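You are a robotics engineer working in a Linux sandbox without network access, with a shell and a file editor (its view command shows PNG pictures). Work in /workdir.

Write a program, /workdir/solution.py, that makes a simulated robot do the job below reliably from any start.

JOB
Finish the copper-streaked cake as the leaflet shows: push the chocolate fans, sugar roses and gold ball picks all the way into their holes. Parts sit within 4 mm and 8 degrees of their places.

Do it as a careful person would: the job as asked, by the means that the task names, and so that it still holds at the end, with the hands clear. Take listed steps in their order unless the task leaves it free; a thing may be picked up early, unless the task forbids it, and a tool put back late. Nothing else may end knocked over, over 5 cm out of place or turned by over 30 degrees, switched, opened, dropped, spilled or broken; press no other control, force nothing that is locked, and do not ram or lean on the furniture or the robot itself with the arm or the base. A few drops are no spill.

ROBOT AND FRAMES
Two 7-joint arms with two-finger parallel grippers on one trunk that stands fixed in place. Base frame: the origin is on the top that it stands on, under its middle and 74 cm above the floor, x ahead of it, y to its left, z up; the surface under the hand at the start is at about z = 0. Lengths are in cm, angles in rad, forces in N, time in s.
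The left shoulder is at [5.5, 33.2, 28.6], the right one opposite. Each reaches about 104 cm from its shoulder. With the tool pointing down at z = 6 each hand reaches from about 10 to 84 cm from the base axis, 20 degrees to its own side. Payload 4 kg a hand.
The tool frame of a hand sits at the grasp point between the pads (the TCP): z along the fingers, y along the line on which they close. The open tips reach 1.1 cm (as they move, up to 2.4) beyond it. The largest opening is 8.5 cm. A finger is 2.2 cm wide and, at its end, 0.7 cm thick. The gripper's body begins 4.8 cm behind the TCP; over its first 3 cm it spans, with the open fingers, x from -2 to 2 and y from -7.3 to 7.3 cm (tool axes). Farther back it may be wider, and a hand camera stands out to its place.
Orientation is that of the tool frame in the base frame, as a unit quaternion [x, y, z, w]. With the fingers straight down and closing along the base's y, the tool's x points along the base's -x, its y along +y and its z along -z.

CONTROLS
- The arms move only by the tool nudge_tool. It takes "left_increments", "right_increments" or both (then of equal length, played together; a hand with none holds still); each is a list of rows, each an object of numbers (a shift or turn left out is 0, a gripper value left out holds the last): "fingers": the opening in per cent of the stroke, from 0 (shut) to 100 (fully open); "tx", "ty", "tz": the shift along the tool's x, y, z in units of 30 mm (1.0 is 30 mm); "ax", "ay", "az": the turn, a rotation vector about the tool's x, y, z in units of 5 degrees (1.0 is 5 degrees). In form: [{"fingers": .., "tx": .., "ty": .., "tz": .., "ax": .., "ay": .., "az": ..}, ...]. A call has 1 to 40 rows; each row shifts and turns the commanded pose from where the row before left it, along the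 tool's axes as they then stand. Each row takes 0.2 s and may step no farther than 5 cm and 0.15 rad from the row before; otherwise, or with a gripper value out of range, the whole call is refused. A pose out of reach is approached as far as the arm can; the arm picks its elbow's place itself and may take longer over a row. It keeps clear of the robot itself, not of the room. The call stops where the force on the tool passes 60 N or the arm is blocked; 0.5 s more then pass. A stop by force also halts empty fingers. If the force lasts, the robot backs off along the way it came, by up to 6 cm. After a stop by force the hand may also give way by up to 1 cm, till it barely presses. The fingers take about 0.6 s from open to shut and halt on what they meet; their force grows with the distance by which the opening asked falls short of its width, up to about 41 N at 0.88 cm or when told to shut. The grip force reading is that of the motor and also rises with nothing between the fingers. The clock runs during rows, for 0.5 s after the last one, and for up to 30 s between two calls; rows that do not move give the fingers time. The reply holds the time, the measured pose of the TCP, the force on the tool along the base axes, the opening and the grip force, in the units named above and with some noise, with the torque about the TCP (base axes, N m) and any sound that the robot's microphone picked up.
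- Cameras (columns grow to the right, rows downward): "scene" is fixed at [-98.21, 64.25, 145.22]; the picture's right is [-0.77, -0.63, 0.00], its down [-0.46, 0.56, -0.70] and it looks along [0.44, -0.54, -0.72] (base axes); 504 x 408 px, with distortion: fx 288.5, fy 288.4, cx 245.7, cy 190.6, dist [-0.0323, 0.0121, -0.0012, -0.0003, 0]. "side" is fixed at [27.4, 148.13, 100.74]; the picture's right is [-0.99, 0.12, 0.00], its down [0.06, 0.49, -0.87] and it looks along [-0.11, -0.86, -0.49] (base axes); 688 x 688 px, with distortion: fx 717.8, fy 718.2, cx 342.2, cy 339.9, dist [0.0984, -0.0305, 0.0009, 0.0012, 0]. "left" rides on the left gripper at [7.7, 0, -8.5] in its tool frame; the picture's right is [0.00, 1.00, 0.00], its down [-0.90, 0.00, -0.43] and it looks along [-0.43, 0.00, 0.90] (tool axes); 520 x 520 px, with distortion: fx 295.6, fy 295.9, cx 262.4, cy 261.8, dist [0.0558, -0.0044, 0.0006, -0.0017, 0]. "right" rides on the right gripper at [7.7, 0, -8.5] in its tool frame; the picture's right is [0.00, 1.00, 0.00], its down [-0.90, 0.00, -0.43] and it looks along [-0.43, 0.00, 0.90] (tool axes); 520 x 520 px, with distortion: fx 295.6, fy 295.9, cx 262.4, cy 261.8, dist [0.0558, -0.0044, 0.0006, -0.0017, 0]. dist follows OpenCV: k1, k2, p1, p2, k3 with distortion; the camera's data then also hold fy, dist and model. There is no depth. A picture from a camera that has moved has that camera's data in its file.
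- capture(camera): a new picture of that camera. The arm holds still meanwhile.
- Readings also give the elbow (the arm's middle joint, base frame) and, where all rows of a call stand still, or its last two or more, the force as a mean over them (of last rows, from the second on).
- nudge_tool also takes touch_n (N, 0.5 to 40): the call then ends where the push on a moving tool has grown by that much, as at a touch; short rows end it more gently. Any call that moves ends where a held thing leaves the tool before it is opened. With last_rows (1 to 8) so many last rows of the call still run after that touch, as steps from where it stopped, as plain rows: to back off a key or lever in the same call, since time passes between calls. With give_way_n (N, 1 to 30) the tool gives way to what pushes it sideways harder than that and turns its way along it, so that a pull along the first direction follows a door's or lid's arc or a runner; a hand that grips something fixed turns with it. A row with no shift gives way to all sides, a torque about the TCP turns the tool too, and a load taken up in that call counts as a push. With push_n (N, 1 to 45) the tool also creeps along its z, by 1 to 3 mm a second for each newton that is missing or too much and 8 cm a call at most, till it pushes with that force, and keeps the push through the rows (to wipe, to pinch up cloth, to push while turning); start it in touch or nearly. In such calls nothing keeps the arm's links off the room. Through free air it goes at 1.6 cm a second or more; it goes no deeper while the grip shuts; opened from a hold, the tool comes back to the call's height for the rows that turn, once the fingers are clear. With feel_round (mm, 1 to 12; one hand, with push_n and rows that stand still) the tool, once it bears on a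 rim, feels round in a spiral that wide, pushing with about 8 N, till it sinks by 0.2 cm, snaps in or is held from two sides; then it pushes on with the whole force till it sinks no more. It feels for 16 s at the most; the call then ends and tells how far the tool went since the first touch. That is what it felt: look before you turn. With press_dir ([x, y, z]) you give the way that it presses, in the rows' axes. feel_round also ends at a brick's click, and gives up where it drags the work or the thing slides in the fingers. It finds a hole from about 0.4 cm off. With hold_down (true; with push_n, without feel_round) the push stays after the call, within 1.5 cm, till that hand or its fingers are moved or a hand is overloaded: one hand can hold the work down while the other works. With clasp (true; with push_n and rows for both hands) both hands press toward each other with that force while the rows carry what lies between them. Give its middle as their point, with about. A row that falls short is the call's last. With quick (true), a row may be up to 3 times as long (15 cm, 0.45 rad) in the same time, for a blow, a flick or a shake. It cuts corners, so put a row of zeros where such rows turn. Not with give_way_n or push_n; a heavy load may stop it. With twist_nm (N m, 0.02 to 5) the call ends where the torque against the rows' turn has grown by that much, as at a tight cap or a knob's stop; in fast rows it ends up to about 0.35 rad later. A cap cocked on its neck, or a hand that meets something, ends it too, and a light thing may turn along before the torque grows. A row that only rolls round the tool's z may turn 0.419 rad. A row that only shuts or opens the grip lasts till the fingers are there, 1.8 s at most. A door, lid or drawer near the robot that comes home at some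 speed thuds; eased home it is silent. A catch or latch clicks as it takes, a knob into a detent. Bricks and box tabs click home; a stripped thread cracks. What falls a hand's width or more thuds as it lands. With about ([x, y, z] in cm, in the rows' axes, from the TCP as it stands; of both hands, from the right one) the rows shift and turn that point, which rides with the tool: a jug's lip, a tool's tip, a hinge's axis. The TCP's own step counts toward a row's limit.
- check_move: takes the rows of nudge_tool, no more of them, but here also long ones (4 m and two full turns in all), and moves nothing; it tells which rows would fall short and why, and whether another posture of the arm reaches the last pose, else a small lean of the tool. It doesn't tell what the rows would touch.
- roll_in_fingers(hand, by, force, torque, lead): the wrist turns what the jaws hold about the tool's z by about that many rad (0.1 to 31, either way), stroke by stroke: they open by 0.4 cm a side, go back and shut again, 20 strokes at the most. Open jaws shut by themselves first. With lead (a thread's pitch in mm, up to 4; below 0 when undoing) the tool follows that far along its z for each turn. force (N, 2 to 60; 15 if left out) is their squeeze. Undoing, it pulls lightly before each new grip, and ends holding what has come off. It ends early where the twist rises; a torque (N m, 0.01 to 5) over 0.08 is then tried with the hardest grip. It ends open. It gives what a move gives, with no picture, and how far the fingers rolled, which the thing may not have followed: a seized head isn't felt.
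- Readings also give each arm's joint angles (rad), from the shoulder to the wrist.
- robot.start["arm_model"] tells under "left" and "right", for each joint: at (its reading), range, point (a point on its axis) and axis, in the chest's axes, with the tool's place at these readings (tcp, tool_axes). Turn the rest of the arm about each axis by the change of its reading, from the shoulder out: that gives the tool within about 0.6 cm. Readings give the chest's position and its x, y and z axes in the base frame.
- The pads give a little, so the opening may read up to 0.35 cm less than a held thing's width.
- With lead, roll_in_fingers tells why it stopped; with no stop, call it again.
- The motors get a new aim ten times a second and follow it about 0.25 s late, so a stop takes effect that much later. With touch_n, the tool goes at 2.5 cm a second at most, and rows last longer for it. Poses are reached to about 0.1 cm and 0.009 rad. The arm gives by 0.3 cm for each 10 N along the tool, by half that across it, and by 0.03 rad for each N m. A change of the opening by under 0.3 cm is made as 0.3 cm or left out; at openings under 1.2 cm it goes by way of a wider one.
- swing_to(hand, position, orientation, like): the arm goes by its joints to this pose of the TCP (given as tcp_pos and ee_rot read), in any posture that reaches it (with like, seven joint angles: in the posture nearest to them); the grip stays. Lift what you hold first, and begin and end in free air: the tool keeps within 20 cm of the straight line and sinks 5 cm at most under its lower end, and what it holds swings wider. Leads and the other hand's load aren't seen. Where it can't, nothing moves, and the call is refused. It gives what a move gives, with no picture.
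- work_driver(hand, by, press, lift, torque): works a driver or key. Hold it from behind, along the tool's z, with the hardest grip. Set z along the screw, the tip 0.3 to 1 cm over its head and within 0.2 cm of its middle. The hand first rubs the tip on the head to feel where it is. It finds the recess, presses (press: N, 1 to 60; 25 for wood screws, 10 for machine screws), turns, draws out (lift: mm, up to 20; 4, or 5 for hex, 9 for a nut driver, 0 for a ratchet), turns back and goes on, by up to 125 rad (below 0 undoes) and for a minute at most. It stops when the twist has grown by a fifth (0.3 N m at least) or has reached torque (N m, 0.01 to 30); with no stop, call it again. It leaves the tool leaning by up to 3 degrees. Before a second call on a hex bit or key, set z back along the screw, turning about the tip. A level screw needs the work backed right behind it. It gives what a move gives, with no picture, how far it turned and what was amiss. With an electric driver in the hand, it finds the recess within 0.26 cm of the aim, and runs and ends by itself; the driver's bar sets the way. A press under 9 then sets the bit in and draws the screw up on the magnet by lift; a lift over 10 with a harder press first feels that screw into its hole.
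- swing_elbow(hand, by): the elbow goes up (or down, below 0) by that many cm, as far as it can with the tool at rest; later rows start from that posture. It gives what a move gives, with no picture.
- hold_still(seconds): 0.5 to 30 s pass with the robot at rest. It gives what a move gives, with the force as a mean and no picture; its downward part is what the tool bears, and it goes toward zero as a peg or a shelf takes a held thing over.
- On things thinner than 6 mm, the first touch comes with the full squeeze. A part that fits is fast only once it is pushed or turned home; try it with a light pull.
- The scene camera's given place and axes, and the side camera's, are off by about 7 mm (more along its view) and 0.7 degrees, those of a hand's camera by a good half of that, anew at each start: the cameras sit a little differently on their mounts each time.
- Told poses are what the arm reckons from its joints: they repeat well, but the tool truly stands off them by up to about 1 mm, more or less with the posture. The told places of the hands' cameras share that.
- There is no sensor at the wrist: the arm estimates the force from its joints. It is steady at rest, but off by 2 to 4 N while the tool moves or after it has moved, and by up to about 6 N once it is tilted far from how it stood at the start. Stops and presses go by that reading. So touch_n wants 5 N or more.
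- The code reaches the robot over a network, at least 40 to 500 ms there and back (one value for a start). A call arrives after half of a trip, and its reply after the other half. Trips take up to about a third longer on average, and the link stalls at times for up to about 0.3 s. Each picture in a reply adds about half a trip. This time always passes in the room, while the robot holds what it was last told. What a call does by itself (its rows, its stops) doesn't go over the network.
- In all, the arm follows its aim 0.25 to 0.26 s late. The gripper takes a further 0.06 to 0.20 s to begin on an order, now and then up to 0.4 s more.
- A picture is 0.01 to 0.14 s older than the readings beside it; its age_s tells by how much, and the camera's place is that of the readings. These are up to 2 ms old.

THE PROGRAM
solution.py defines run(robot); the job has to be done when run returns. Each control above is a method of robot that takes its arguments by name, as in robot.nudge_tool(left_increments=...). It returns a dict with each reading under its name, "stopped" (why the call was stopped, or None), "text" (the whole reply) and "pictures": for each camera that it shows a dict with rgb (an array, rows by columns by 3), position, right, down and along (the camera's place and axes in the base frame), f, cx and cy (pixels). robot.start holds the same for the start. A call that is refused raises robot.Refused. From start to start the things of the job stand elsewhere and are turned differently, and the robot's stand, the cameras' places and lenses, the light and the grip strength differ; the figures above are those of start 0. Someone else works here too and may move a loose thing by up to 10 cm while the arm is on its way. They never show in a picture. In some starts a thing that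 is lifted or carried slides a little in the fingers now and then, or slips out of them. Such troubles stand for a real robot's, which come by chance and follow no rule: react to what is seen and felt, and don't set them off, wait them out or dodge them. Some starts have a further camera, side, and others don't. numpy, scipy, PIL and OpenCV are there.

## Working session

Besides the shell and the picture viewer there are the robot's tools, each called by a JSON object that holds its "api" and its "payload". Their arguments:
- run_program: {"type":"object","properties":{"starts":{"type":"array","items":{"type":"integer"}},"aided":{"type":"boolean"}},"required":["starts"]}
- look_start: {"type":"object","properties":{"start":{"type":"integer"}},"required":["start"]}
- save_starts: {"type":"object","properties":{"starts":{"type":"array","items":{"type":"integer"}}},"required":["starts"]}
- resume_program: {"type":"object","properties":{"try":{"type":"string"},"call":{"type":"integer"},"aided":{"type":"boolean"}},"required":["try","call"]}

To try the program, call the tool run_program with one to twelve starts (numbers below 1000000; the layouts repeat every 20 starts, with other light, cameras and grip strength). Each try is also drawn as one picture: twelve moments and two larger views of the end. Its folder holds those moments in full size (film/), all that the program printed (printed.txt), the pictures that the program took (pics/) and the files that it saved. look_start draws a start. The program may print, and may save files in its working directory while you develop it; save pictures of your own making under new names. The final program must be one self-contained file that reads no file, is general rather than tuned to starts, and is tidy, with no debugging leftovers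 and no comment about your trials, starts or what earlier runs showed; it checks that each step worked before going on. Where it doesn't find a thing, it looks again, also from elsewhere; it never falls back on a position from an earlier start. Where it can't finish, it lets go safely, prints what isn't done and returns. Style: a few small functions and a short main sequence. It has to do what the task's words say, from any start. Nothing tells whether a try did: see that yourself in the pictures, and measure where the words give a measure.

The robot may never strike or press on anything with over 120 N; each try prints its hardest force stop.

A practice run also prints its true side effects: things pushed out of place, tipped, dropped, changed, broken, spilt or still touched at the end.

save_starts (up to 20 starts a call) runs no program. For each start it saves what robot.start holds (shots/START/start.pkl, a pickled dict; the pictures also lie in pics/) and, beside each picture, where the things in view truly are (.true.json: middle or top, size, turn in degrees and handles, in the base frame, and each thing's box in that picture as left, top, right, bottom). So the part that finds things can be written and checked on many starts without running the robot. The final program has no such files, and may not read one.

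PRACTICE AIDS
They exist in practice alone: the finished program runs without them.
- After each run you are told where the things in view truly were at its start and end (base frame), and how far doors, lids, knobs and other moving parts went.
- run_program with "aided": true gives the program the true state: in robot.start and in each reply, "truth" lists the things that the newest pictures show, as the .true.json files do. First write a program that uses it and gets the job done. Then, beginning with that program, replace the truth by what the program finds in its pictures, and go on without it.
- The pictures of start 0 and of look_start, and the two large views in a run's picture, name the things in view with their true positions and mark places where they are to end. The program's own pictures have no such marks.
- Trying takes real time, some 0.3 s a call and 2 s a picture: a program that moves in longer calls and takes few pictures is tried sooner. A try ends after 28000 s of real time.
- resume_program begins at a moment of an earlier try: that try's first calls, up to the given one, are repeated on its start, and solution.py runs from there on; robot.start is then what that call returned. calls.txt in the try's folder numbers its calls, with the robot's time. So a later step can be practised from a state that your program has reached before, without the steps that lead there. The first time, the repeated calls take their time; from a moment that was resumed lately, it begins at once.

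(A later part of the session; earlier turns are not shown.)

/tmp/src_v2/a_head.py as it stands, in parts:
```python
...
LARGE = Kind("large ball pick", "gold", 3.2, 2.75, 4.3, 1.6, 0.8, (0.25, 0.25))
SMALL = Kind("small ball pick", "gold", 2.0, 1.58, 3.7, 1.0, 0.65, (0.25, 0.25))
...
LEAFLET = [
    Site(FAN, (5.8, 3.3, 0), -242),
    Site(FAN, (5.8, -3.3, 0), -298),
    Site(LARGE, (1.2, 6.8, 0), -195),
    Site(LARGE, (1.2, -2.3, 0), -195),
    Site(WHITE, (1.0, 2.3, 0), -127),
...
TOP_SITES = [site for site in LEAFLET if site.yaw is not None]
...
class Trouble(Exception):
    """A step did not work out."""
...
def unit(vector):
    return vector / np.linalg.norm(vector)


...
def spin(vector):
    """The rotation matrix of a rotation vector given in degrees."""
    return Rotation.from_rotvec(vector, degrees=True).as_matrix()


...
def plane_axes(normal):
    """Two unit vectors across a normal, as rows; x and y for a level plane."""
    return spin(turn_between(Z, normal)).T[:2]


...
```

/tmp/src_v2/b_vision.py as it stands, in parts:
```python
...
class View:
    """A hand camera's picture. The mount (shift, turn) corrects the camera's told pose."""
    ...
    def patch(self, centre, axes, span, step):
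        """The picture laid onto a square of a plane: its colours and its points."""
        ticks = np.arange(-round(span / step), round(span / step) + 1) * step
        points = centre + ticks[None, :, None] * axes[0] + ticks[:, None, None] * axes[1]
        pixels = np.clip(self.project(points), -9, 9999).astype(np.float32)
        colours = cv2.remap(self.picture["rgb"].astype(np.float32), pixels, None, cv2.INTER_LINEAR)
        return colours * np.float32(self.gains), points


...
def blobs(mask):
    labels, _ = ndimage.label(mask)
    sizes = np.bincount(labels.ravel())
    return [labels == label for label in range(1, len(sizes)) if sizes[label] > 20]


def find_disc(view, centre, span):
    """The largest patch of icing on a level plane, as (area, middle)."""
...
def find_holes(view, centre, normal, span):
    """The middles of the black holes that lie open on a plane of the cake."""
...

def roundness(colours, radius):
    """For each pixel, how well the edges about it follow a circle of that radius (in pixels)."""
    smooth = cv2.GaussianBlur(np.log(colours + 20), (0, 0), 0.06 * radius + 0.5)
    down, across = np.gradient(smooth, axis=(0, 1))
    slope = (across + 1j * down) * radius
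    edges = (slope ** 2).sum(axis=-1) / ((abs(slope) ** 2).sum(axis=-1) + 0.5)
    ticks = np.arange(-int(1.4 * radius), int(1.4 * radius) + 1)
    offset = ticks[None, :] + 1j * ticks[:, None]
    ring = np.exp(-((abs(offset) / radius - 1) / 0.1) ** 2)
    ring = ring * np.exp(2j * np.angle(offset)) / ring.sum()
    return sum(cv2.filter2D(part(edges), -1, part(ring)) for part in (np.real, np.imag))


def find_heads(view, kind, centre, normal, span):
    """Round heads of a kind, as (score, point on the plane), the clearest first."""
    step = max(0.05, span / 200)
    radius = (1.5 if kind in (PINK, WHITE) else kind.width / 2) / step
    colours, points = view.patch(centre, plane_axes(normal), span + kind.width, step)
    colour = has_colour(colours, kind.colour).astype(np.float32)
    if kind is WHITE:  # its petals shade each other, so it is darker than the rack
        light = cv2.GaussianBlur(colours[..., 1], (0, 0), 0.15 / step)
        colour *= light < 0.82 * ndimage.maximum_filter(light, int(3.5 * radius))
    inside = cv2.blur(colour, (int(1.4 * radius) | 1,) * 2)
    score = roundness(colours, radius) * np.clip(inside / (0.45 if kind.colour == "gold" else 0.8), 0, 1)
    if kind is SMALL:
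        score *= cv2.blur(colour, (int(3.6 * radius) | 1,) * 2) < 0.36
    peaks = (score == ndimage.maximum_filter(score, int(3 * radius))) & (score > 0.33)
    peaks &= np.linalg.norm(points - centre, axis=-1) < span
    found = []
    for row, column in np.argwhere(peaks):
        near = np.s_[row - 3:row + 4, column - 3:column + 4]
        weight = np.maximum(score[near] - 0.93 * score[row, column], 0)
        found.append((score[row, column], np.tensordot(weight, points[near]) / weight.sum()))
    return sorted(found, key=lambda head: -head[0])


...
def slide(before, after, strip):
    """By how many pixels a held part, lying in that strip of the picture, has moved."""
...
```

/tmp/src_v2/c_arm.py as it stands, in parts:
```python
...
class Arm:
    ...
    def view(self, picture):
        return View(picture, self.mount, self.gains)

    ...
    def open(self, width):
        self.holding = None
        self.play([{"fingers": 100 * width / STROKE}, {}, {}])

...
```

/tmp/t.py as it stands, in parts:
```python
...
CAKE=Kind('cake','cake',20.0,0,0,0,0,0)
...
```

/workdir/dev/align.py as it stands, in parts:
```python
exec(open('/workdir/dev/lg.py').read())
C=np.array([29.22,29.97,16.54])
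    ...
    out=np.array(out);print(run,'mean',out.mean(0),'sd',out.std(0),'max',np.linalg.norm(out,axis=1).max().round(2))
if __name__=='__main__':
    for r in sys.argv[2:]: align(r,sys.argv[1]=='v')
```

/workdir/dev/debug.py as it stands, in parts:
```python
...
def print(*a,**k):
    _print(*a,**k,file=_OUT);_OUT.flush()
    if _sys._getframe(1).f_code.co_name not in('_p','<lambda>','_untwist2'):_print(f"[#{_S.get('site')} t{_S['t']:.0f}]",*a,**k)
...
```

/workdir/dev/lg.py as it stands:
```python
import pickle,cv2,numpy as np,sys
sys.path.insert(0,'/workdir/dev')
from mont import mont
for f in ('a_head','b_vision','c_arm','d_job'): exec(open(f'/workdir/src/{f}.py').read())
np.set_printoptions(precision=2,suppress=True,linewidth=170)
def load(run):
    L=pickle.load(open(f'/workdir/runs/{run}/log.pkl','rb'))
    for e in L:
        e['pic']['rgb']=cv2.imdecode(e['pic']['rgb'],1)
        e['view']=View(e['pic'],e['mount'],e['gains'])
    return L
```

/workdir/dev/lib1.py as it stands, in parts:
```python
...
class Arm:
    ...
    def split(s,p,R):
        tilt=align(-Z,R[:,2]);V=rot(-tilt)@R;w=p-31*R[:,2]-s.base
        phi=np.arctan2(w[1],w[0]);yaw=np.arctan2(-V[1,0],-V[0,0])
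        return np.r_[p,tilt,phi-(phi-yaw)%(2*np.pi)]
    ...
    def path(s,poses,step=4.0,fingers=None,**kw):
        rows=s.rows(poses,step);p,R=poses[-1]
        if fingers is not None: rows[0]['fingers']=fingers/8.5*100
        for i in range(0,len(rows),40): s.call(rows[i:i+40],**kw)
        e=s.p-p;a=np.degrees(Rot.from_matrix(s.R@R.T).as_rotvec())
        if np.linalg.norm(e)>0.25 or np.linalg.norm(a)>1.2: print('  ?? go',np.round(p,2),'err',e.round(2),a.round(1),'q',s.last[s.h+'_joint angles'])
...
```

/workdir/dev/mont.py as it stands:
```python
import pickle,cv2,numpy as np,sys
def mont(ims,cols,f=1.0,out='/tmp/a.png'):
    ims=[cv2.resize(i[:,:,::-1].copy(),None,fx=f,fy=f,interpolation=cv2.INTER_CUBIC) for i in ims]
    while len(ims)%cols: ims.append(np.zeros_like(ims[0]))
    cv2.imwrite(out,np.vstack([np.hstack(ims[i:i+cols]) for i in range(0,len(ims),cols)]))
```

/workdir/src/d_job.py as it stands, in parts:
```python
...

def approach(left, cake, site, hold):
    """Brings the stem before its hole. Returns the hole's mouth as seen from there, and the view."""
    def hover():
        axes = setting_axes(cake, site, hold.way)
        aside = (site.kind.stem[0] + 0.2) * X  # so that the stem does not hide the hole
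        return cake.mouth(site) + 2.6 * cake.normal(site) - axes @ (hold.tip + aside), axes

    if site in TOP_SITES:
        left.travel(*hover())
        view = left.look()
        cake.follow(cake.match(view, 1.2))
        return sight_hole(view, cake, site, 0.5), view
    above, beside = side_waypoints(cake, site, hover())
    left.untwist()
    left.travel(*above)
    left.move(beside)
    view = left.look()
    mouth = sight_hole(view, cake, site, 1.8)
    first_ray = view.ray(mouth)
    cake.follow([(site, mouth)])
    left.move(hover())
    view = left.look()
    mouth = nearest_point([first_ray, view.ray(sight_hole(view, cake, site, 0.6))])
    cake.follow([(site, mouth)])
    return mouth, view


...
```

```bash
cd /workdir; sed -i 's/pixels, None, cv2.INTER_LINEAR)/pixels, None, cv2.INTER_LINEAR,\n                            borderMode=cv2.BORDER_REPLICATE)/' src/b_vision.py; python /tmp/t.py
```

```text
012_start10 0.08(0.76,1)/0.08(0.76,1) 0.27(0.81,1)/0.27(0.81,1) 0.15(0.61,1)/0.15(0.61,1) 0.41(0.64,1)/0.41(0.64,1) 0.08
    scan none 0.47(0.57) none none 0.54(0.38) none
012_start11 0.06(0.69,1)/0.03(0.68,1) 0.14(0.81,1)/0.12(0.74,1) 0.04(0.60,1)/0.03(0.58,1) 0.26(0.63,1)/0.24(0.61,1) 0.07
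    scan none 0.33(0.56) none none 0.40(0.35) none
012_start7 0.15(0.70,1)/0.18(0.67,1) 0.31(0.80,1)/0.31(0.79,1) 0.26(0.59,1)/0.24(0.59,1) 0.31(0.63,1)/0.31(0.61,1) 0.30(0.61,1)/0.29(0.60,1) 0.16(0.59,1)/0.16(0.58,1) 0.07
    scan none 0.58(0.55) none
012_start9 0.16(0.68,1)/0.17(0.68,1) 0.32(0.79,1)/0.32(0.80,1) 0.27(0.60,1)/0.27(0.60,1) 0.37(0.62,1)/0.38(0.63,1) 0.37(0.60,1)/0.38(0.61,1) 0.26(0.60,1)/0.27(0.60,1) 0.07
    scan none 0.62(0.54) none none 0.68(0.37) none
014_start10 0.08(0.75,1)/0.08(0.75,1) 0.29(0.81,1)/0.29(0.81,1) 0.12(0.60,1)/0.12(0.60,1) 0.40(0.64,1)/0.41(0.64,1) 0.08
    scan none 0.47(0.57) none none 0.51(0.37) none
014_start12 0.16(0.68,1)/0.18(0.68,1) 0.37(0.81,1)/0.38(0.81,1) 0.36(0.59,1)/0.36(0.59,1) 0.58(0.60,1)/0.58(0.60,1) 0.46(0.58,1)/0.46(0.58,1) 0.29(0.59,1)/0.30(0.59,1) 0.09
    scan none 0.47(0.56) none none 0.50(0.38) none
016_start12 0.18(0.68,1)/0.22(0.68,1) 0.36(0.80,1)/0.36(0.81,1) 0.35(0.58,1)/0.35(0.58,1) 0.56(0.61,1)/0.56(0.61,1) 0.55(0.59,1)/0.55(0.59,1) 0.27(0.59,1)/0.27(0.59,1) 0.08
    scan none 0.47(0.55) none
016_start13 0.17(0.69,1)/0.14(0.65,1) 0.09(0.80,1)/0.07(0.75,1) 0.16(0.58,1)/0.18(0.57,1) 0.20(0.61,1)/0.20(0.58,1) 0.19(0.59,1)/0.17(0.55,1) 0.16(0.59,1)/0.19(0.55,1) 0.08
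    scan none 0.32(0.56) none
016_start14 0.16(0.70,1)/0.16(0.71,1) 0.08(0.82,1)/0.08(0.82,1) 0.06(0.81,1)/0.06(0.81,1) 0.10(0.56,1)/0.10(0.56,1) 0.08(0.80,1)/0.08(0.81,1) 0.09
    scan none 0.18(0.55) none 8.11(0.35) 0.13(0.51) none
016_start15 0.04(0.69,1)/0.05(0.69,1) 0.18(0.80,1)/0.18(0.81,1) 0.11(0.58,1)/0.12(0.58,1) 0.41(0.63,1)/0.41(0.63,1) 0.33(0.60,1)/0.34(0.60,1) 0.12(0.58,1)/0.13(0.58,1) 0.08
    scan none 0.45(0.56) none
016_start16 0.07(0.72,1)/0.08(0.66,1) 0.17(0.79,1)/0.16(0.64,3) 0.12(0.64,1)/0.13(0.50,2) 0.20(0.81,1)/0.19(0.71,1) 0.12(0.62,1)/0.24(0.49,1) 0.67(0.66,1)/0.79(0.55,1) 0.76(0.62,1)/0.83(0.51,1) 0.08
    scan none 0.36(0.55) none none 0.29(0.69) none
016_start17 0.14(0.71,1)/0.14(0.71,1) 0.35(0.81,1)/0.35(0.81,1) 0.25(0.57,1)/0.25(0.58,1) 0.54(0.62,1)/0.54(0.62,1) 0.38(0.64,1)/0.38(0.64,1) 0.34(0.58,1)/0.35(0.58,1) 0.07
    scan none 0.52(0.57) none
```

```bash
cd /workdir; cat > /tmp/t2.py <<'E'
exec(open('/tmp/t.py').read().split('for run in')[0])
for run in ('016_start12','016_start17','016_start16','016_start13'):
    L=load(run);mount=[e['mount'] for e in L if e['hand']=='left'][-1];g=[e['gains'] for e in L if e['hand']=='left'][-1]
    for e in L:
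        if e['fn'] in('locate_cake',):
            v=View(e['pic'],mount,g)
            f=find_heads(v,CAKE,np.r_[v.origin[:2],16.54],Z,30)
            yaw=[t for t in e['truth'] if 'platter' in t['name']][0]['now']
            hs=find_holes(v,C,Z,9)
            he=[min((h-(C+spin(yaw*Z)@s.hole) for s in TOP_SITES),key=np.linalg.norm) for h in hs]
            print(run,f[0][1]-C,'cam',v.origin-C,'age',e['pic'].get('age_s'),'yaw',yaw,'holes',np.mean(he,0) if he else None,find_disc(v,C,22)[1]-C,e['R'][:,2])
E
python /tmp/t2.py
```

```text
016_start12 [0.16 0.09 0.  ] cam [-1.69  0.11 23.14] age 0.037 yaw -0.0 holes [ 0.12  0.09 -0.  ] [4.72 0.07 0.  ] [ 0.17 -0.01 -0.99]
016_start12 [0.34 0.09 0.  ] cam [ 0.53 -0.03 23.31] age 0.015 yaw -0.0 holes [0.12 0.12 0.  ] [ 0.14  0.17 -0.  ] [ 0.17  0.   -0.99]
016_start12 [0.33 0.11 0.  ] cam [ 0.33  0.32 23.22] age 0.022 yaw 1.2 holes [-1.94 -0.07 -0.  ] [ 0.22  0.16 -0.  ] [ 0.17 -0.   -0.99]
016_start12 [0.53 0.18 0.  ] cam [ 0.25  0.3  23.27] age 0.018 yaw -77.6 holes [-3.79  1.57 -0.  ] [ 0.22  0.08 -0.  ] [ 0.18  0.   -0.98]
016_start12 [0.48 0.27 0.  ] cam [ 0.24  0.46 23.25] age 0.02 yaw -77.0 holes [-3.02 -0.73  0.  ] [ 0.12  0.13 -0.  ] [ 0.17 -0.01 -0.98]
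016_start12 [ 0.23  0.14 -0.  ] cam [ 0.2   0.34 23.27] age 0.041 yaw -0.1 holes [-1.95 -3.01  0.  ] [ 0.12  0.15 -0.  ] [ 0.18  0.01 -0.98]
016_start17 [ 0.14 -0.02  0.  ] cam [-1.77  0.1  23.68] age 0.043 yaw -0.0 holes [ 0.08 -0.    0.  ] [ 4.47 -0.    0.  ] [ 0.17 -0.01 -0.98]
016_start17 [ 0.34 -0.04 -0.  ] cam [ 0.53 -0.14 23.88] age 0.05 yaw -0.0 holes [ 0.11 -0.01 -0.  ] [ 0.12  0.03 -0.  ] [ 0.17  0.01 -0.99]
016_start17 [ 0.25 -0.02  0.  ] cam [ 0.03 -0.21 23.72] age 0.021 yaw 1.5 holes None [ 0.16  0.02 -0.  ] [ 0.17  0.   -0.99]
016_start17 [0.53 0.1  0.  ] cam [-0.09 -0.12 23.81] age 0.046 yaw -76.8 holes None [ 0.1  0.  -0. ] [ 0.18 -0.   -0.98]
016_start17 [0.37 0.09 0.  ] cam [ 0.03 -0.17 23.78] age 0.044 yaw -76.8 holes None [ 0.12 -0.   -0.  ] [ 0.17 -0.01 -0.98]
016_start17 [ 0.34 -0.03  0.  ] cam [-0.14 -0.06 23.8 ] age 0.051 yaw 0.9 holes None [ 0.1 -0.  -0. ] [ 0.18 -0.   -0.98]
016_start16 [-0.04  0.06  0.  ] cam [-1.64  0.02 24.65] age 0.021 yaw -0.0 holes [-0.05  0.09  0.  ] [3.9  0.13 0.  ] [ 0.17 -0.01 -0.98]
016_start16 [0.15 0.07 0.  ] cam [ 0.47  0.04 24.66] age 0.05 yaw -0.0 holes [-0.05  0.08 -0.  ] [-0.21  0.11 -0.  ] [ 0.18  0.01 -0.98]
016_start16 [0.05 0.11 0.  ] cam [-3.51  0.32 24.61] age 0.044 yaw -0.0 holes [-0.06  0.11 -0.  ] [5.04 0.13 0.  ] [ 0.18 -0.   -0.98]
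016_start16 [0.19 0.08 0.  ] cam [ 0.77  0.36 24.42] age 0.045 yaw -0.0 holes [-0.03  0.1  -0.  ] [-0.21  0.17 -0.  ] [ 0.17 -0.01 -0.98]
016_start16 [-0.07  0.09 -0.  ] cam [ 0.36  0.18 24.61] age 0.041 yaw 0.4 holes [-0.07  0.09 -0.  ] [-0.18  0.06 -0.  ] [ 0.18 -0.   -0.98]
016_start16 [-0.66  0.15 -0.  ] cam [-0.93  0.17 24.78] age 0.045 yaw -79.1 holes [-0.77  0.02 -0.  ] [-0.97 -0.04 -0.  ] [ 0.16 -0.   -0.99]
016_start16 [-0.71  0.26  0.  ] cam [-0.92  0.34 24.65] age 0.044 yaw -90.9 holes [-0.77  0.15  0.  ] [-0.95  0.09 -0.  ] [ 0.17 -0.01 -0.98]
016_start16 [-0.71  0.26  0.  ] cam [-0.95  0.07 24.5 ] age 0.048 yaw -90.9 holes [-0.76  0.16  0.  ] [-0.95  0.16 -0.  ] [ 0.17  0.01 -0.99]
016_start16 [-0.73  0.28  0.  ] cam [-1.    0.12 24.55] age 0.028 yaw -90.9 holes [-0.78  0.18  0.  ] [-0.88  0.17 -0.  ] [ 0.17  0.   -0.99]
016_start16 [-0.65  0.3   0.  ] cam [-0.31  0.28 24.51] age 0.048 yaw -90.0 holes [-0.77  0.16 -0.  ] [-0.89  0.16 -0.  ] [ 0.18 -0.   -0.98]
016_start16 [-0.12 -0.63 -0.  ] cam [-0.32  0.27 24.63] age 0.035 yaw -1.7 holes [-0.13 -0.6   0.  ] [-0.21 -0.62 -0.  ] [ 0.17 -0.   -0.99]
016_start13 [-0.16 -0.04  0.  ] cam [-1.79 -0.06 23.11] age 0.05 yaw -0.0 holes [-0.16  0.01 -0.  ] [ 4.31 -0.04  0.  ] [ 0.18 -0.01 -0.98]
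016_start13 [ 0.01 -0.09 -0.  ] cam [ 0.37  0.05 23.1 ] age 0.049 yaw -0.0 holes [-0.15 -0.01  0.  ] [-0.21  0.   -0.  ] [ 0.17 -0.   -0.99]
016_start13 [-0.14  0.08  0.  ] cam [-0.05  0.51 23.11] age 0.025 yaw -1.1 holes None [-0.26  0.11 -0.  ] [ 0.18  0.   -0.98]
016_start13 [ 0.11  0.17 -0.  ] cam [-0.02  0.7  23.07] age 0.035 yaw -76.7 holes None [-0.2  0.1 -0. ] [ 0.17  0.   -0.98]
016_start13 [ 0.11  0.16 -0.  ] cam [ 0.02  0.54 23.07] age 0.043 yaw -75.5 holes None [-0.23  0.03 -0.  ] [ 0.17 -0.   -0.99]
016_start13 [-0.16  0.03 -0.  ] cam [ 0.03  0.53 23.1 ] age 0.035 yaw 0.5 holes None [-0.3   0.03 -0.  ] [ 0.17  0.01 -0.98]
```

```bash
cd /workdir; python - <<'E'
s=open('src/b_vision.py').read()
s=s.replace(''', cv2.INTER_LINEAR,
                            borderMode=cv2.BORDER_REPLICATE)''',', cv2.INTER_LINEAR)')
s=s.replace('''def roundness(colours, radius):
    """For each pixel, how well the edges about it follow a circle of that radius (in pixels)."""
    smooth = cv2.GaussianBlur(np.log(colours + 20), (0, 0), 0.06 * radius + 0.5)
    down, across = np.gradient(smooth, axis=(0, 1))
    slope = (across + 1j * down) * radius
''','''def roundness(colours, radius, slack):
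    """For each pixel, how well the edges about it follow a circle (its measures in pixels)."""
    smooth = cv2.GaussianBlur(np.log(colours + 20), (0, 0), 0.6 * slack + 0.5)
    down, across = np.gradient(smooth, axis=(0, 1))
    slope = (across + 1j * down) * 10 * slack
''')
s=s.replace("ring = np.exp(-((abs(offset) / radius - 1) / 0.1) ** 2)","ring = np.exp(-((abs(offset) - radius) / slack) ** 2)")
s=s.replace("score = roundness(colours, radius) * np.clip","score = roundness(colours, radius, min(0.1 * radius, 0.3 / step)) * np.clip")
open('src/b_vision.py','w').write(s)
E
python /tmp/t2.py | cut -c1-120; python /tmp/t.py | grep -v "^0"
```

```text
016_start12 [0.02 0.11 0.  ] cam [-1.69  0.11 23.14] age 0.037 yaw -0.0 holes [ 0.12  0.09 -0.  ] [-0.    0.14 -0.  ] [ 
016_start12 [0.15 0.13 0.  ] cam [ 0.53 -0.03 23.31] age 0.015 yaw -0.0 holes [0.12 0.12 0.  ] [ 0.14  0.17 -0.  ] [ 0.1
016_start12 [0.29 0.12 0.  ] cam [ 0.33  0.32 23.22] age 0.022 yaw 1.2 holes [-1.94 -0.07 -0.  ] [ 0.22  0.16 -0.  ] [ 0
016_start12 [0.28 0.12 0.  ] cam [ 0.25  0.3  23.27] age 0.018 yaw -77.6 holes [-3.79  1.57 -0.  ] [ 0.22  0.08 -0.  ] [
016_start12 [0.21 0.16 0.  ] cam [ 0.24  0.46 23.25] age 0.02 yaw -77.0 holes [-3.02 -0.73  0.  ] [ 0.12  0.13 -0.  ] [ 
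016_start12 [0.08 0.13 0.  ] cam [ 0.2   0.34 23.27] age 0.041 yaw -0.1 holes [-1.95 -3.01  0.  ] [ 0.12  0.15 -0.  ] [ 
016_start17 [ 0.01 -0.    0.  ] cam [-1.77  0.1  23.68] age 0.043 yaw -0.0 holes [ 0.08 -0.    0.  ] [ 0.02  0.03 -0.  ]
016_start17 [ 0.12 -0.    0.  ] cam [ 0.53 -0.14 23.88] age 0.05 yaw -0.0 holes [ 0.11 -0.01 -0.  ] [ 0.12  0.03 -0.  ] 
016_start17 [ 0.18 -0.02 -0.  ] cam [ 0.03 -0.21 23.72] age 0.021 yaw 1.5 holes None [ 0.16  0.02 -0.  ] [ 0.17  0.   -0
016_start17 [0.19 0.02 0.  ] cam [-0.09 -0.12 23.81] age 0.046 yaw -76.8 holes None [ 0.1  0.  -0. ] [ 0.18 -0.   -0.98]
016_start17 [ 0.17  0.01 -0.  ] cam [ 0.03 -0.17 23.78] age 0.044 yaw -76.8 holes None [ 0.12 -0.   -0.  ] [ 0.17 -0.01 
016_start17 [ 0.13 -0.04  0.  ] cam [-0.14 -0.06 23.8 ] age 0.051 yaw 0.9 holes None [ 0.1 -0.  -0. ] [ 0.18 -0.   -0.98
016_start16 [-0.07  0.1   0.  ] cam [-1.64  0.02 24.65] age 0.021 yaw -0.0 holes [-0.05  0.09  0.  ] [-0.08  0.14 -0.  ]
016_start16 [-0.05  0.08  0.  ] cam [ 0.47  0.04 24.66] age 0.05 yaw -0.0 holes [-0.05  0.08 -0.  ] [-0.21  0.11 -0.  ] 
016_start16 [-0.12  0.12  0.  ] cam [-3.51  0.32 24.61] age 0.044 yaw -0.0 holes [-0.06  0.11 -0.  ] [-0.8   0.09 -0.  ]
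016_start16 [-0.02  0.1   0.  ] cam [ 0.77  0.36 24.42] age 0.045 yaw -0.0 holes [-0.03  0.1  -0.  ] [-0.21  0.17 -0.  ]
016_start16 [-0.09  0.08 -0.  ] cam [ 0.36  0.18 24.61] age 0.041 yaw 0.4 holes [-0.07  0.09 -0.  ] [-0.18  0.06 -0.  ] 
016_start16 [-0.79  0.06  0.  ] cam [-0.93  0.17 24.78] age 0.045 yaw -79.1 holes [-0.77  0.02 -0.  ] [-0.97 -0.04 -0.  
016_start16 [-0.82  0.19  0.  ] cam [-0.92  0.34 24.65] age 0.044 yaw -90.9 holes [-0.77  0.15  0.  ] [-0.95  0.09 -0.  
016_start16 [-0.78  0.19  0.  ] cam [-0.95  0.07 24.5 ] age 0.048 yaw -90.9 holes [-0.76  0.16  0.  ] [-0.95  0.16 -0.  
016_start16 [-0.77  0.23 -0.  ] cam [-1.    0.12 24.55] age 0.028 yaw -90.9 holes [-0.78  0.18  0.  ] [-0.88  0.17 -0.  
016_start16 [-0.81  0.19  0.  ] cam [-0.31  0.28 24.51] age 0.048 yaw -90.0 holes [-0.77  0.16 -0.  ] [-0.89  0.16 -0.  
016_start16 [-0.14 -0.65  0.  ] cam [-0.32  0.27 24.63] age 0.035 yaw -1.7 holes [-0.13 -0.6   0.  ] [-0.21 -0.62 -0.  ]
016_start13 [-0.29  0.    0.  ] cam [-1.79 -0.06 23.11] age 0.05 yaw -0.0 holes [-0.16  0.01 -0.  ] [-0.27  0.02 -0.  ] 
016_start13 [-0.2  -0.03  0.  ] cam [ 0.37  0.05 23.1 ] age 0.049 yaw -0.0 holes [-0.15 -0.01  0.  ] [-0.21  0.   -0.  ]
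016_start13 [-0.21  0.08  0.  ] cam [-0.05  0.51 23.11] age 0.025 yaw -1.1 holes None [-0.26  0.11 -0.  ] [ 0.18  0.   -
016_start13 [-0.16  0.11  0.  ] cam [-0.02  0.7  23.07] age 0.035 yaw -76.7 holes None [-0.2  0.1 -0. ] [ 0.17  0.   -0.
016_start13 [-0.14  0.06  0.  ] cam [ 0.02  0.54 23.07] age 0.043 yaw -75.5 holes None [-0.23  0.03 -0.  ] [ 0.17 -0.   
016_start13 [-0.28  0.01  0.  ] cam [ 0.03  0.53 23.1 ] age 0.035 yaw 0.5 holes None [-0.3   0.03 -0.  ] [ 0.17  0.01 -0
    scan none 0.02(0.53) none none 0.03(0.39) none
    scan none 0.15(0.51) none none 0.18(0.38) none
    scan none 0.06(0.50) none
    scan none 0.03(0.49) none none 0.04(0.36) none
    scan none 0.02(0.53) none none 0.04(0.38) none
    scan none 0.04(0.48) none none 0.04(0.37) none
    scan none 0.05(0.48) none
    scan none 0.21(0.47) none
    scan none 0.33(0.50) none none 0.20(0.54) none
    scan none 0.10(0.49) none
    scan none 0.15(0.52) none none 0.08(0.74) none
    scan none 0.08(0.47) none
```

```bash
cd /workdir; cat > /tmp/t3.py <<'E'
exec(open('/workdir/dev/lg.py').read())
import os
old=find_stem
DBG=[]
def find_stem(view, guess, way, half_width, span=2.6):
    step = 0.025
    axes = np.array([unit(np.cross(way, guess - view.origin)), -way])
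    colours, points = view.patch(guess, axes, span, step)
    ground = np.median(colours[:20], axis=(0, 1))
    hue = ground - ground.mean()
    pallor = 1 - cv2.GaussianBlur(colours @ hue, (0, 0), 1.5) / (ground @ hue)
    DBG[:]=[colours,pallor]
    shapes = [blob for blob in blobs(pallor > 0.5) if blob[-1].any() and blob.sum() * step ** 2 > 0.2]
    shape = min(shapes, key=lambda blob: abs(np.argwhere(blob)[:200] - len(blob) / 2).sum(), default=None)
    if shape is None: raise Trouble('none')
    first = np.argwhere(shape)[0, 0]
    widths = shape.sum(axis=1) * step / 2
    rows = [row for row in range(first + 8, min(first + 85, len(shape))) if widths[row] < 0.1 + 1.15 * half_width]
    if first < 20 or len(rows) < 20 or widths[rows].max() < 0.7 * half_width:
        raise Trouble("no")
    level = np.median(pallor[rows][shape[rows]])
    cover = np.clip((pallor / level - 0.3) / 0.4, 0, 1) * ndimage.binary_dilation(shape, iterations=4)
    middles = cover[rows] @ np.arange(len(cover)) / cover[rows].sum(axis=1)
    line = np.polyfit(rows, middles, 1)
    end = np.argmax(cover.max(axis=1) > 0.5) - 0.5
    return [points[0, 0] + step * np.array([np.polyval(line, row), row]) @ axes for row in (end, end + 60)]
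if __name__=='__main__':
  ims=[]
  for run in sorted(os.listdir('runs')):
    if not os.path.exists(f'runs/{run}/log.pkl') or run<'012':continue
    L=load(run);out=[];hold=None
    for i,e in enumerate(L):
        if 'hold' in e: hold=e['hold'];ref=[x for x in L[:i+1] if x['fn']=='measure'][-1] if any(x['fn']=='measure' for x in L[:i+1]) else None
        if e['fn']=='approach' and hold and len(hold)>2 and ref and LEAFLET[e['site']].kind is SMALL and L[i+1]['fn']!='approach':
            v=e['view'];tip=e['p']+e['R']@hold[0];way=e['R']@hold[1]
            s=slide(ref['view'],v,hold[2])
            try:
                end=find_stem(v,tip,way,0.25,1.6)[0];d=(end-tip)@e['R']
                out.append('#%d<%.1f>(%.2f %.2f)'%(e['site'],s,d[1],d@hold[1]))
            except Trouble as t: out.append('#%d<%.1f>%s'%(e['site'],s,t))
            if run>'016':ims+=[np.vstack([np.clip(DBG[0],0,255).astype(np.uint8),np.dstack([np.clip(DBG[1]*200,0,255)]*3).astype(np.uint8)])]
    print(run,*out[:12])
  mont(ims,12,1)
E
python /tmp/t3.py
```

```text
012_start10 #7<0.1>no #8<0.0>no #9<0.1>no
012_start11 #7<2.6>no #7<0.4>(-0.09 -0.19) #8<0.7>no #9<0.1>(-1.59 0.59)
012_start7 #7<0.4>no #8<0.2>no #9<0.1>no #10<0.3>(0.10 0.09) #11<0.3>(0.09 0.26)
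012_start9 #7<0.2>(0.07 -0.01) #8<0.6>none #9<0.2>(-1.60 0.71)
014_start10 #7<0.1>(0.16 -0.11) #8<0.3>(0.06 -0.14) #9<0.3>no
014_start12 #7<0.0>(0.01 0.01) #8<0.4>(-0.00 0.01) #9<0.7>no #9<0.3>no
016_start12 #7<0.2>none #8<0.2>none #9<0.2>(-1.64 0.94) #10<0.4>(0.12 0.11) #11<0.3>(0.01 0.06)
016_start13 #7<0.1>no #8<0.2>no #9<0.1>(-1.67 0.74) #10<0.3>(0.04 0.19) #11<3.0>(0.01 -0.06) #11<0.2>(-0.00 0.24)
016_start14
016_start15 #7<0.0>(1.31 -0.86) #8<0.2>no #9<0.3>no #10<3.5>(-0.01 -0.21) #10<6.0>(0.02 -0.34) #10<0.1>(0.05 0.16) #11<2.2>(-0.10 -0.19) #11<0.2>(0.02 0.09)
016_start16 #7<0.1>no #8<0.1>none #9<0.2>no #10<0.1>no #10<0.2>no #10<0.3>(0.09 0.09) #11<1.7>(0.09 -0.24) #11<1.8>(0.04 -0.11) #11<3.4>(0.07 -0.26)
016_start17 #7<0.1>none #8<0.1>(1.28 -0.66) #9<4.1>no #9<1.4>no #9<0.2>(-1.63 0.69) #10<5.8>(-0.11 -0.21) #10<3.2>(-0.20 -0.11) #11<20.0>(-0.03 0.16) #11<5.2>(-0.13 -0.41) #11<4.0>(-0.07 -0.09)
```

View /tmp/a.png

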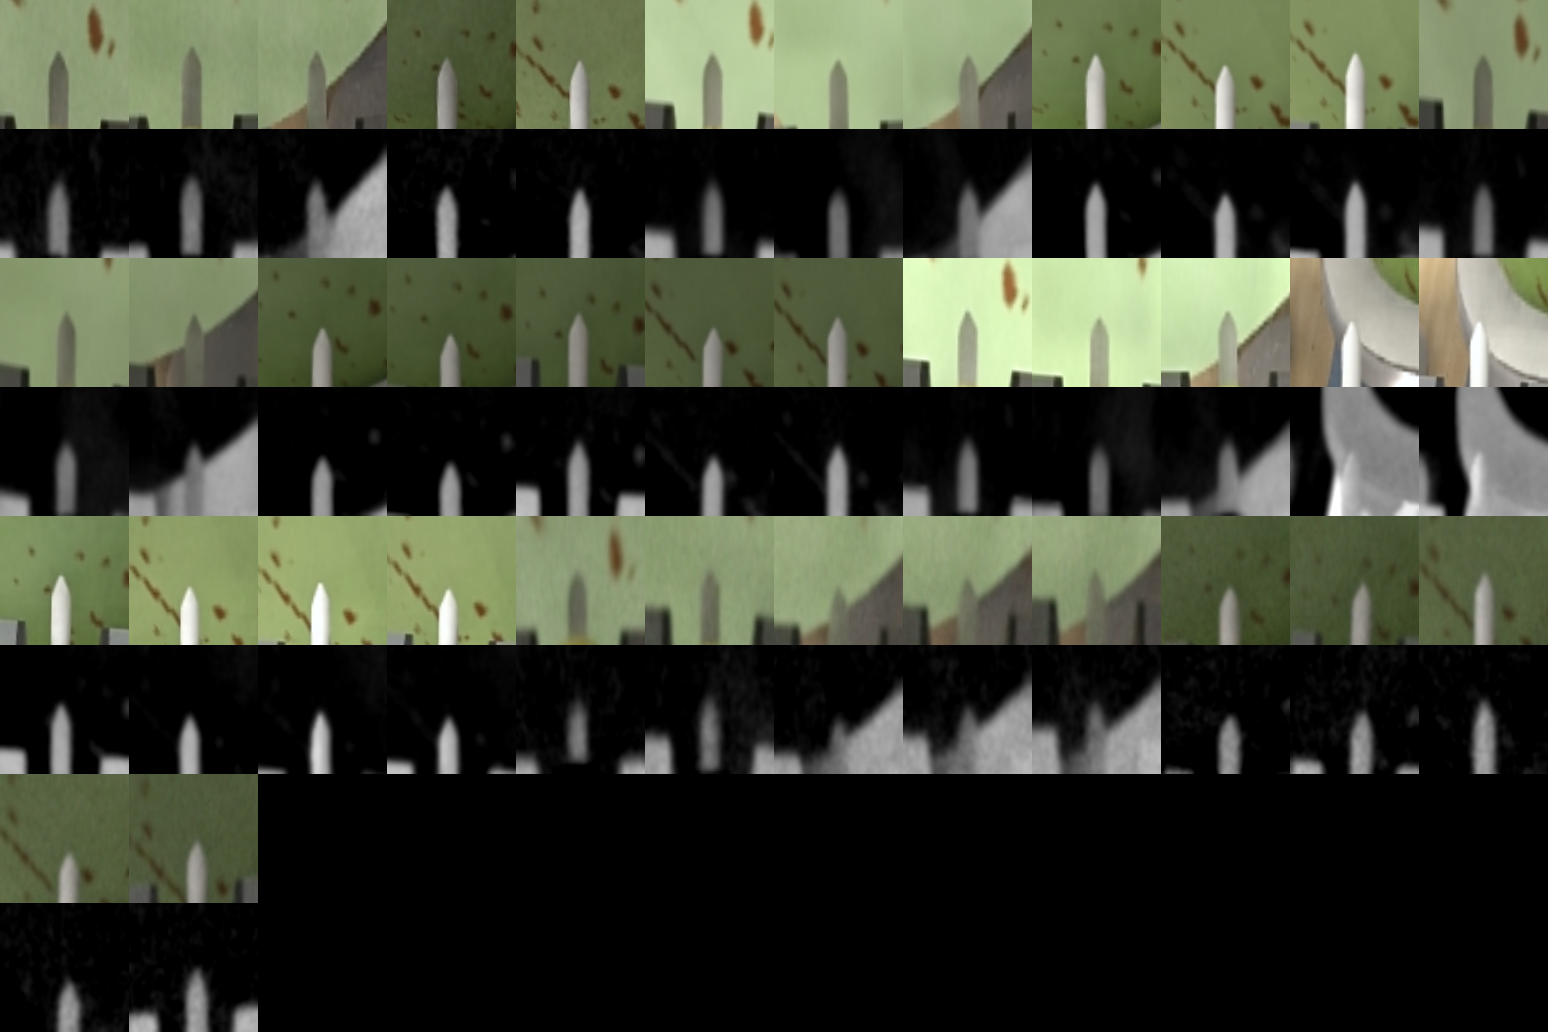

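```bash
cd /workdir; cat > /tmp/t4.py <<'E'
exec(open('/workdir/dev/lg.py').read())
import os
DBG=[]
def find_ball(view,guess,radius,sl=0.06):
    step=0.04
    colours,points=view.patch(guess,plane_axes(unit(view.origin-guess)),2.4*radius,step)
    score=roundness(colours,radius/step,sl/step)
    score*=np.linalg.norm(points-guess,axis=-1)<1.0
    row,column=np.unravel_index(np.argmax(score),score.shape)
    near=np.s_[row-3:row+4,column-3:column+4]
    weight=np.maximum(score[near]-0.9*score[row,column],0)
    DBG[:]=[colours,score]
    return score[row,column],np.tensordot(weight,points[near])/weight.sum()
if __name__=='__main__':
  res={}
  for run in sorted(os.listdir('runs')):
    if not os.path.exists(f'runs/{run}/log.pkl') or run<'012':continue
    L=load(run);out=[];hold=None
    for i,e in enumerate(L):
        if 'hold' in e: hold=e['hold'];ref=[x for x in L[:i+1] if x['fn']=='measure'][-1] if any(x['fn']=='measure' for x in L[:i+1]) else None
        k=LEAFLET[e['site']].kind if e['site'] is not None else None
        if e['fn']=='approach' and hold and len(hold)>2 and ref and k in(SMALL,LARGE) and L[i+1]['fn']!='approach':
            s=slide(ref['view'],e['view'],hold[2]);r=[]
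            for x in (ref,e):
                head=hold[0]-k.length*hold[1]
                sc,p=find_ball(x['view'],x['p']+x['R']@head,k.width/2*1.005,float(sys.argv[1]))
                p=(p-x['p'])@x['R'];o=(x['view'].origin-x['p'])@x['R']
                q=o+(p-o)*(head[0]-o[0])/(p[0]-o[0]);r.append((sc,q-head))
            key='side' if e['site']>9 else k.name[:5]
            if s<0.7: res.setdefault(key,[]).append([r[0][0],r[1][0],r[0][1][2],r[1][1][2],r[1][1][2]-r[0][1][2],r[0][1][1],r[1][1][1]])
            else: print(run,e['site'],'<%.1f>'%s,'score %.2f %.2f dz %.2f %.2f'%(r[0][0],r[1][0],r[0][1][2],r[1][1][2]))
  for k,v in res.items(): v=np.array(v);print(k,len(v),'mean',v.mean(0),'sd',v.std(0),'min',v.min(0),'max',v.max(0))
E
python /tmp/t4.py 0.06; python /tmp/t4.py 0.1 | tail -3
```

```text
012_start11 7 <2.6> score 0.64 0.62 dz -0.20 -0.40
012_start9 2 <9.3> score 0.62 0.75 dz 0.12 -0.34
012_start9 3 <3.3> score 0.57 0.58 dz 0.07 -0.09
012_start9 3 <7.9> score 0.58 0.67 dz 0.08 -0.25
014_start12 9 <0.7> score 0.74 0.66 dz -0.01 0.07
016_start13 2 <4.4> score 0.63 0.68 dz 0.07 -0.21
016_start13 11 <3.0> score 0.60 0.68 dz 0.15 0.00
016_start15 2 <8.8> score 0.68 0.74 dz 0.12 -0.39
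016_start15 10 <3.5> score 0.62 0.71 dz 0.20 -0.20
016_start15 10 <6.0> score 0.61 0.71 dz 0.16 -0.33
016_start15 11 <2.2> score 0.63 0.62 dz 0.15 -0.07
016_start16 3 <6.5> score 0.60 0.73 dz 0.07 -0.36
016_start16 3 <6.9> score 0.62 0.71 dz 0.05 -0.36
016_start16 3 <20.0> score 0.61 0.73 dz 0.10 -0.54
016_start16 11 <1.7> score 0.63 0.70 dz 0.03 -0.22
016_start16 11 <1.8> score 0.63 0.68 dz 0.03 -0.16
016_start16 11 <3.4> score 0.63 0.68 dz 0.05 -0.26
016_start17 9 <4.1> score 0.58 0.57 dz 0.13 -0.18
016_start17 9 <1.4> score 0.54 0.52 dz -0.05 -0.07
016_start17 10 <5.8> score 0.57 0.59 dz 0.13 -0.23
016_start17 10 <3.2> score 0.51 0.56 dz -0.08 -0.27
016_start17 11 <20.0> score 0.53 0.55 dz 0.11 0.11
016_start17 11 <5.2> score 0.49 0.57 dz 0.10 -0.26
016_start17 11 <4.0> score 0.55 0.66 dz 0.05 -0.23
large 22 mean [ 0.62  0.58  0.07  0.09  0.02 -0.    0.02] sd [0.04 0.06 0.11 0.12 0.06 0.06 0.07] min [ 0.56  0.49 -0.18 -0.13 -0.09 -0.09 -0.14] max [0.71 0.72 0.29 0.43 0.14 0.13 0.2 ]
small 33 mean [0.64 0.56 0.08 0.11 0.03 0.01 0.02] sd [0.04 0.05 0.1  0.09 0.07 0.07 0.08] min [ 0.55  0.48 -0.16 -0.07 -0.08 -0.1  -0.1 ] max [0.74 0.68 0.27 0.24 0.18 0.14 0.21]
side 11 mean [ 0.62  0.63  0.14  0.12 -0.02  0.03  0.08] sd [0.02 0.03 0.07 0.12 0.07 0.06 0.06] min [ 0.58  0.54  0.04  0.   -0.1  -0.06 -0.02] max [0.65 0.68 0.28 0.38 0.1  0.13 0.17]
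large 22 mean [0.62 0.61 0.07 0.08 0.   0.   0.01] sd [0.02 0.04 0.11 0.12 0.06 0.06 0.06] min [ 0.58  0.54 -0.16 -0.14 -0.1  -0.09 -0.14] max [0.68 0.71 0.29 0.42 0.13 0.12 0.17]
small 33 mean [0.63 0.56 0.07 0.1  0.03 0.   0.02] sd [0.03 0.04 0.1  0.09 0.07 0.06 0.08] min [ 0.56  0.49 -0.17 -0.08 -0.1  -0.11 -0.11] max [0.7  0.65 0.27 0.24 0.18 0.13 0.17]
side 11 mean [ 0.58  0.58  0.14  0.12 -0.02  0.02  0.08] sd [0.02 0.03 0.07 0.12 0.07 0.06 0.05] min [ 0.55  0.53  0.05  0.01 -0.1  -0.06 -0.01] max [0.62 0.63 0.3  0.39 0.11 0.12 0.16]
```

```bash
cd /workdir; cat > /tmp/t5.py <<'E'
exec(open('/workdir/dev/lg.py').read())
for run in ('016_start12','016_start17','016_start16'):
    L=load(run);D={}
    for e in L:
        if e['hand']=='left':
            pic=e['pic'];A=np.array([pic['right'],pic['down'],pic['along']]).T
            D.setdefault(e['fn'],[]).append(np.r_[(pic['position']-e['p'])@e['R'],Rotation.from_matrix(e['R'].T@A).as_euler('xyz',degrees=True)])
    np.set_printoptions(precision=3)
    for k,v in D.items(): v=np.array(v);print(run,k,len(v),v.mean(0),v.std(0))
print(L[0]['pic'].keys())
E
python /tmp/t5.py; head -30 runs/016_start17/calls.txt
```

```text
016_start12 scan 3 [  7.762  -0.044  -8.441 -25.493   0.126  90.082] [0.046 0.039 0.012 0.041 0.049 0.047]
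016_start12 locate_cake 6 [  7.749  -0.01   -8.45  -25.464   0.016  90.105] [0.018 0.022 0.016 0.07  0.056 0.04 ]
016_start12 calibrate 9 [  7.717  -0.01   -8.469 -25.48    0.009  90.11 ] [0.026 0.06  0.017 0.097 0.058 0.096]
016_start12 pick 13 [  7.715  -0.003  -8.489 -25.415  -0.008  90.076] [0.05  0.042 0.029 0.062 0.096 0.028]
016_start12 measure 12 [  7.742  -0.027  -8.462 -25.44    0.008  90.089] [0.016 0.022 0.03  0.061 0.036 0.057]
016_start12 approach 14 [  7.723  -0.01   -8.472 -25.454   0.014  90.097] [0.028 0.041 0.02  0.082 0.075 0.071]
016_start12 insert 36 [  7.72   -0.012  -8.457 -25.466   0.032  90.103] [0.03  0.036 0.022 0.052 0.065 0.045]
016_start12 sits_home 14 [  7.719  -0.018  -8.454 -25.474   0.042  90.089] [0.036 0.045 0.02  0.057 0.08  0.039]
016_start17 scan 3 [  7.73   -0.012  -8.467 -25.409   0.075  90.01 ] [0.026 0.008 0.014 0.029 0.015 0.009]
016_start17 locate_cake 6 [  7.741   0.023  -8.441 -25.424   0.015  89.965] [0.013 0.029 0.017 0.059 0.077 0.061]
016_start17 calibrate 9 [  7.7    -0.012  -8.464 -25.441   0.064  89.973] [0.021 0.034 0.013 0.065 0.061 0.063]
016_start17 pick 12 [  7.715   0.009  -8.477 -25.418   0.021  89.979] [0.033 0.044 0.03  0.054 0.075 0.049]
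016_start17 measure 30 [  7.73    0.013  -8.458 -25.416   0.035  89.964] [0.027 0.024 0.02  0.043 0.051 0.072]
016_start17 approach 24 [  7.717  -0.013  -8.452 -25.416   0.02   90.014] [0.026 0.037 0.024 0.051 0.095 0.072]
016_start17 insert 31 [  7.721   0.006  -8.463 -25.437   0.027  89.985] [0.029 0.048 0.018 0.06  0.067 0.041]
016_start17 sits_home 10 [  7.707   0.006  -8.46  -25.443   0.025  89.973] [0.036 0.03  0.026 0.058 0.065 0.048]
016_start16 scan 9 [  7.698  -0.086  -8.461 -25.54    0.041  90.102] [0.018 0.032 0.019 0.032 0.056 0.05 ]
016_start16 locate_cake 11 [  7.689  -0.064  -8.452 -25.559   0.005  90.118] [0.011 0.016 0.009 0.049 0.036 0.034]
016_start16 calibrate 9 [  7.689  -0.032  -8.452 -25.532  -0.038  90.131] [0.049 0.038 0.034 0.059 0.076 0.062]
016_start16 pick 13 [  7.674  -0.031  -8.468 -25.49   -0.022  90.107] [0.053 0.034 0.028 0.06  0.073 0.038]
016_start16 measure 28 [  7.696  -0.073  -8.461 -25.563  -0.005  90.091] [0.018 0.018 0.022 0.048 0.046 0.041]
016_start16 approach 22 [  7.69   -0.028  -8.485 -25.544   0.033  90.05 ] [0.031 0.032 0.038 0.047 0.079 0.109]
016_start16 insert 30 [  7.684  -0.039  -8.466 -25.533   0.013  90.098] [0.05  0.036 0.026 0.057 0.075 0.067]
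016_start16 sits_home 12 [  7.694  -0.023  -8.469 -25.532   0.004  90.056] [0.042 0.03  0.032 0.042 0.103 0.091]
dict_keys(['position', 'right', 'down', 'along', 'f', 'cx', 'cy', 'fy', 'dist', 'model', 'age_s', 'rgb'])
1 3.4 s nudge_tool
2 9.8 s nudge_tool
3 9.9 s capture
4 12.5 s nudge_tool
5 12.6 s capture
6 15.5 s nudge_tool
7 15.6 s capture
8 18.3 s nudge_tool
9 18.4 s capture
10 19.6 s nudge_tool
11 19.7 s capture
12 23.2 s nudge_tool
13 25.0 s nudge_tool
14 27.0 s nudge_tool
15 30.9 s nudge_tool
16 30.9 s capture
17 31.1 s capture
18 35.2 s nudge_tool
19 36.0 s nudge_tool
20 36.1 s capture
21 39.4 s nudge_tool
22 39.5 s capture
23 41.0 s nudge_tool
24 41.1 s capture
25 44.4 s nudge_tool
26 44.5 s capture
27 46.7 s nudge_tool
28 46.9 s capture
29 48.8 s nudge_tool
30 48.9 s capture
```

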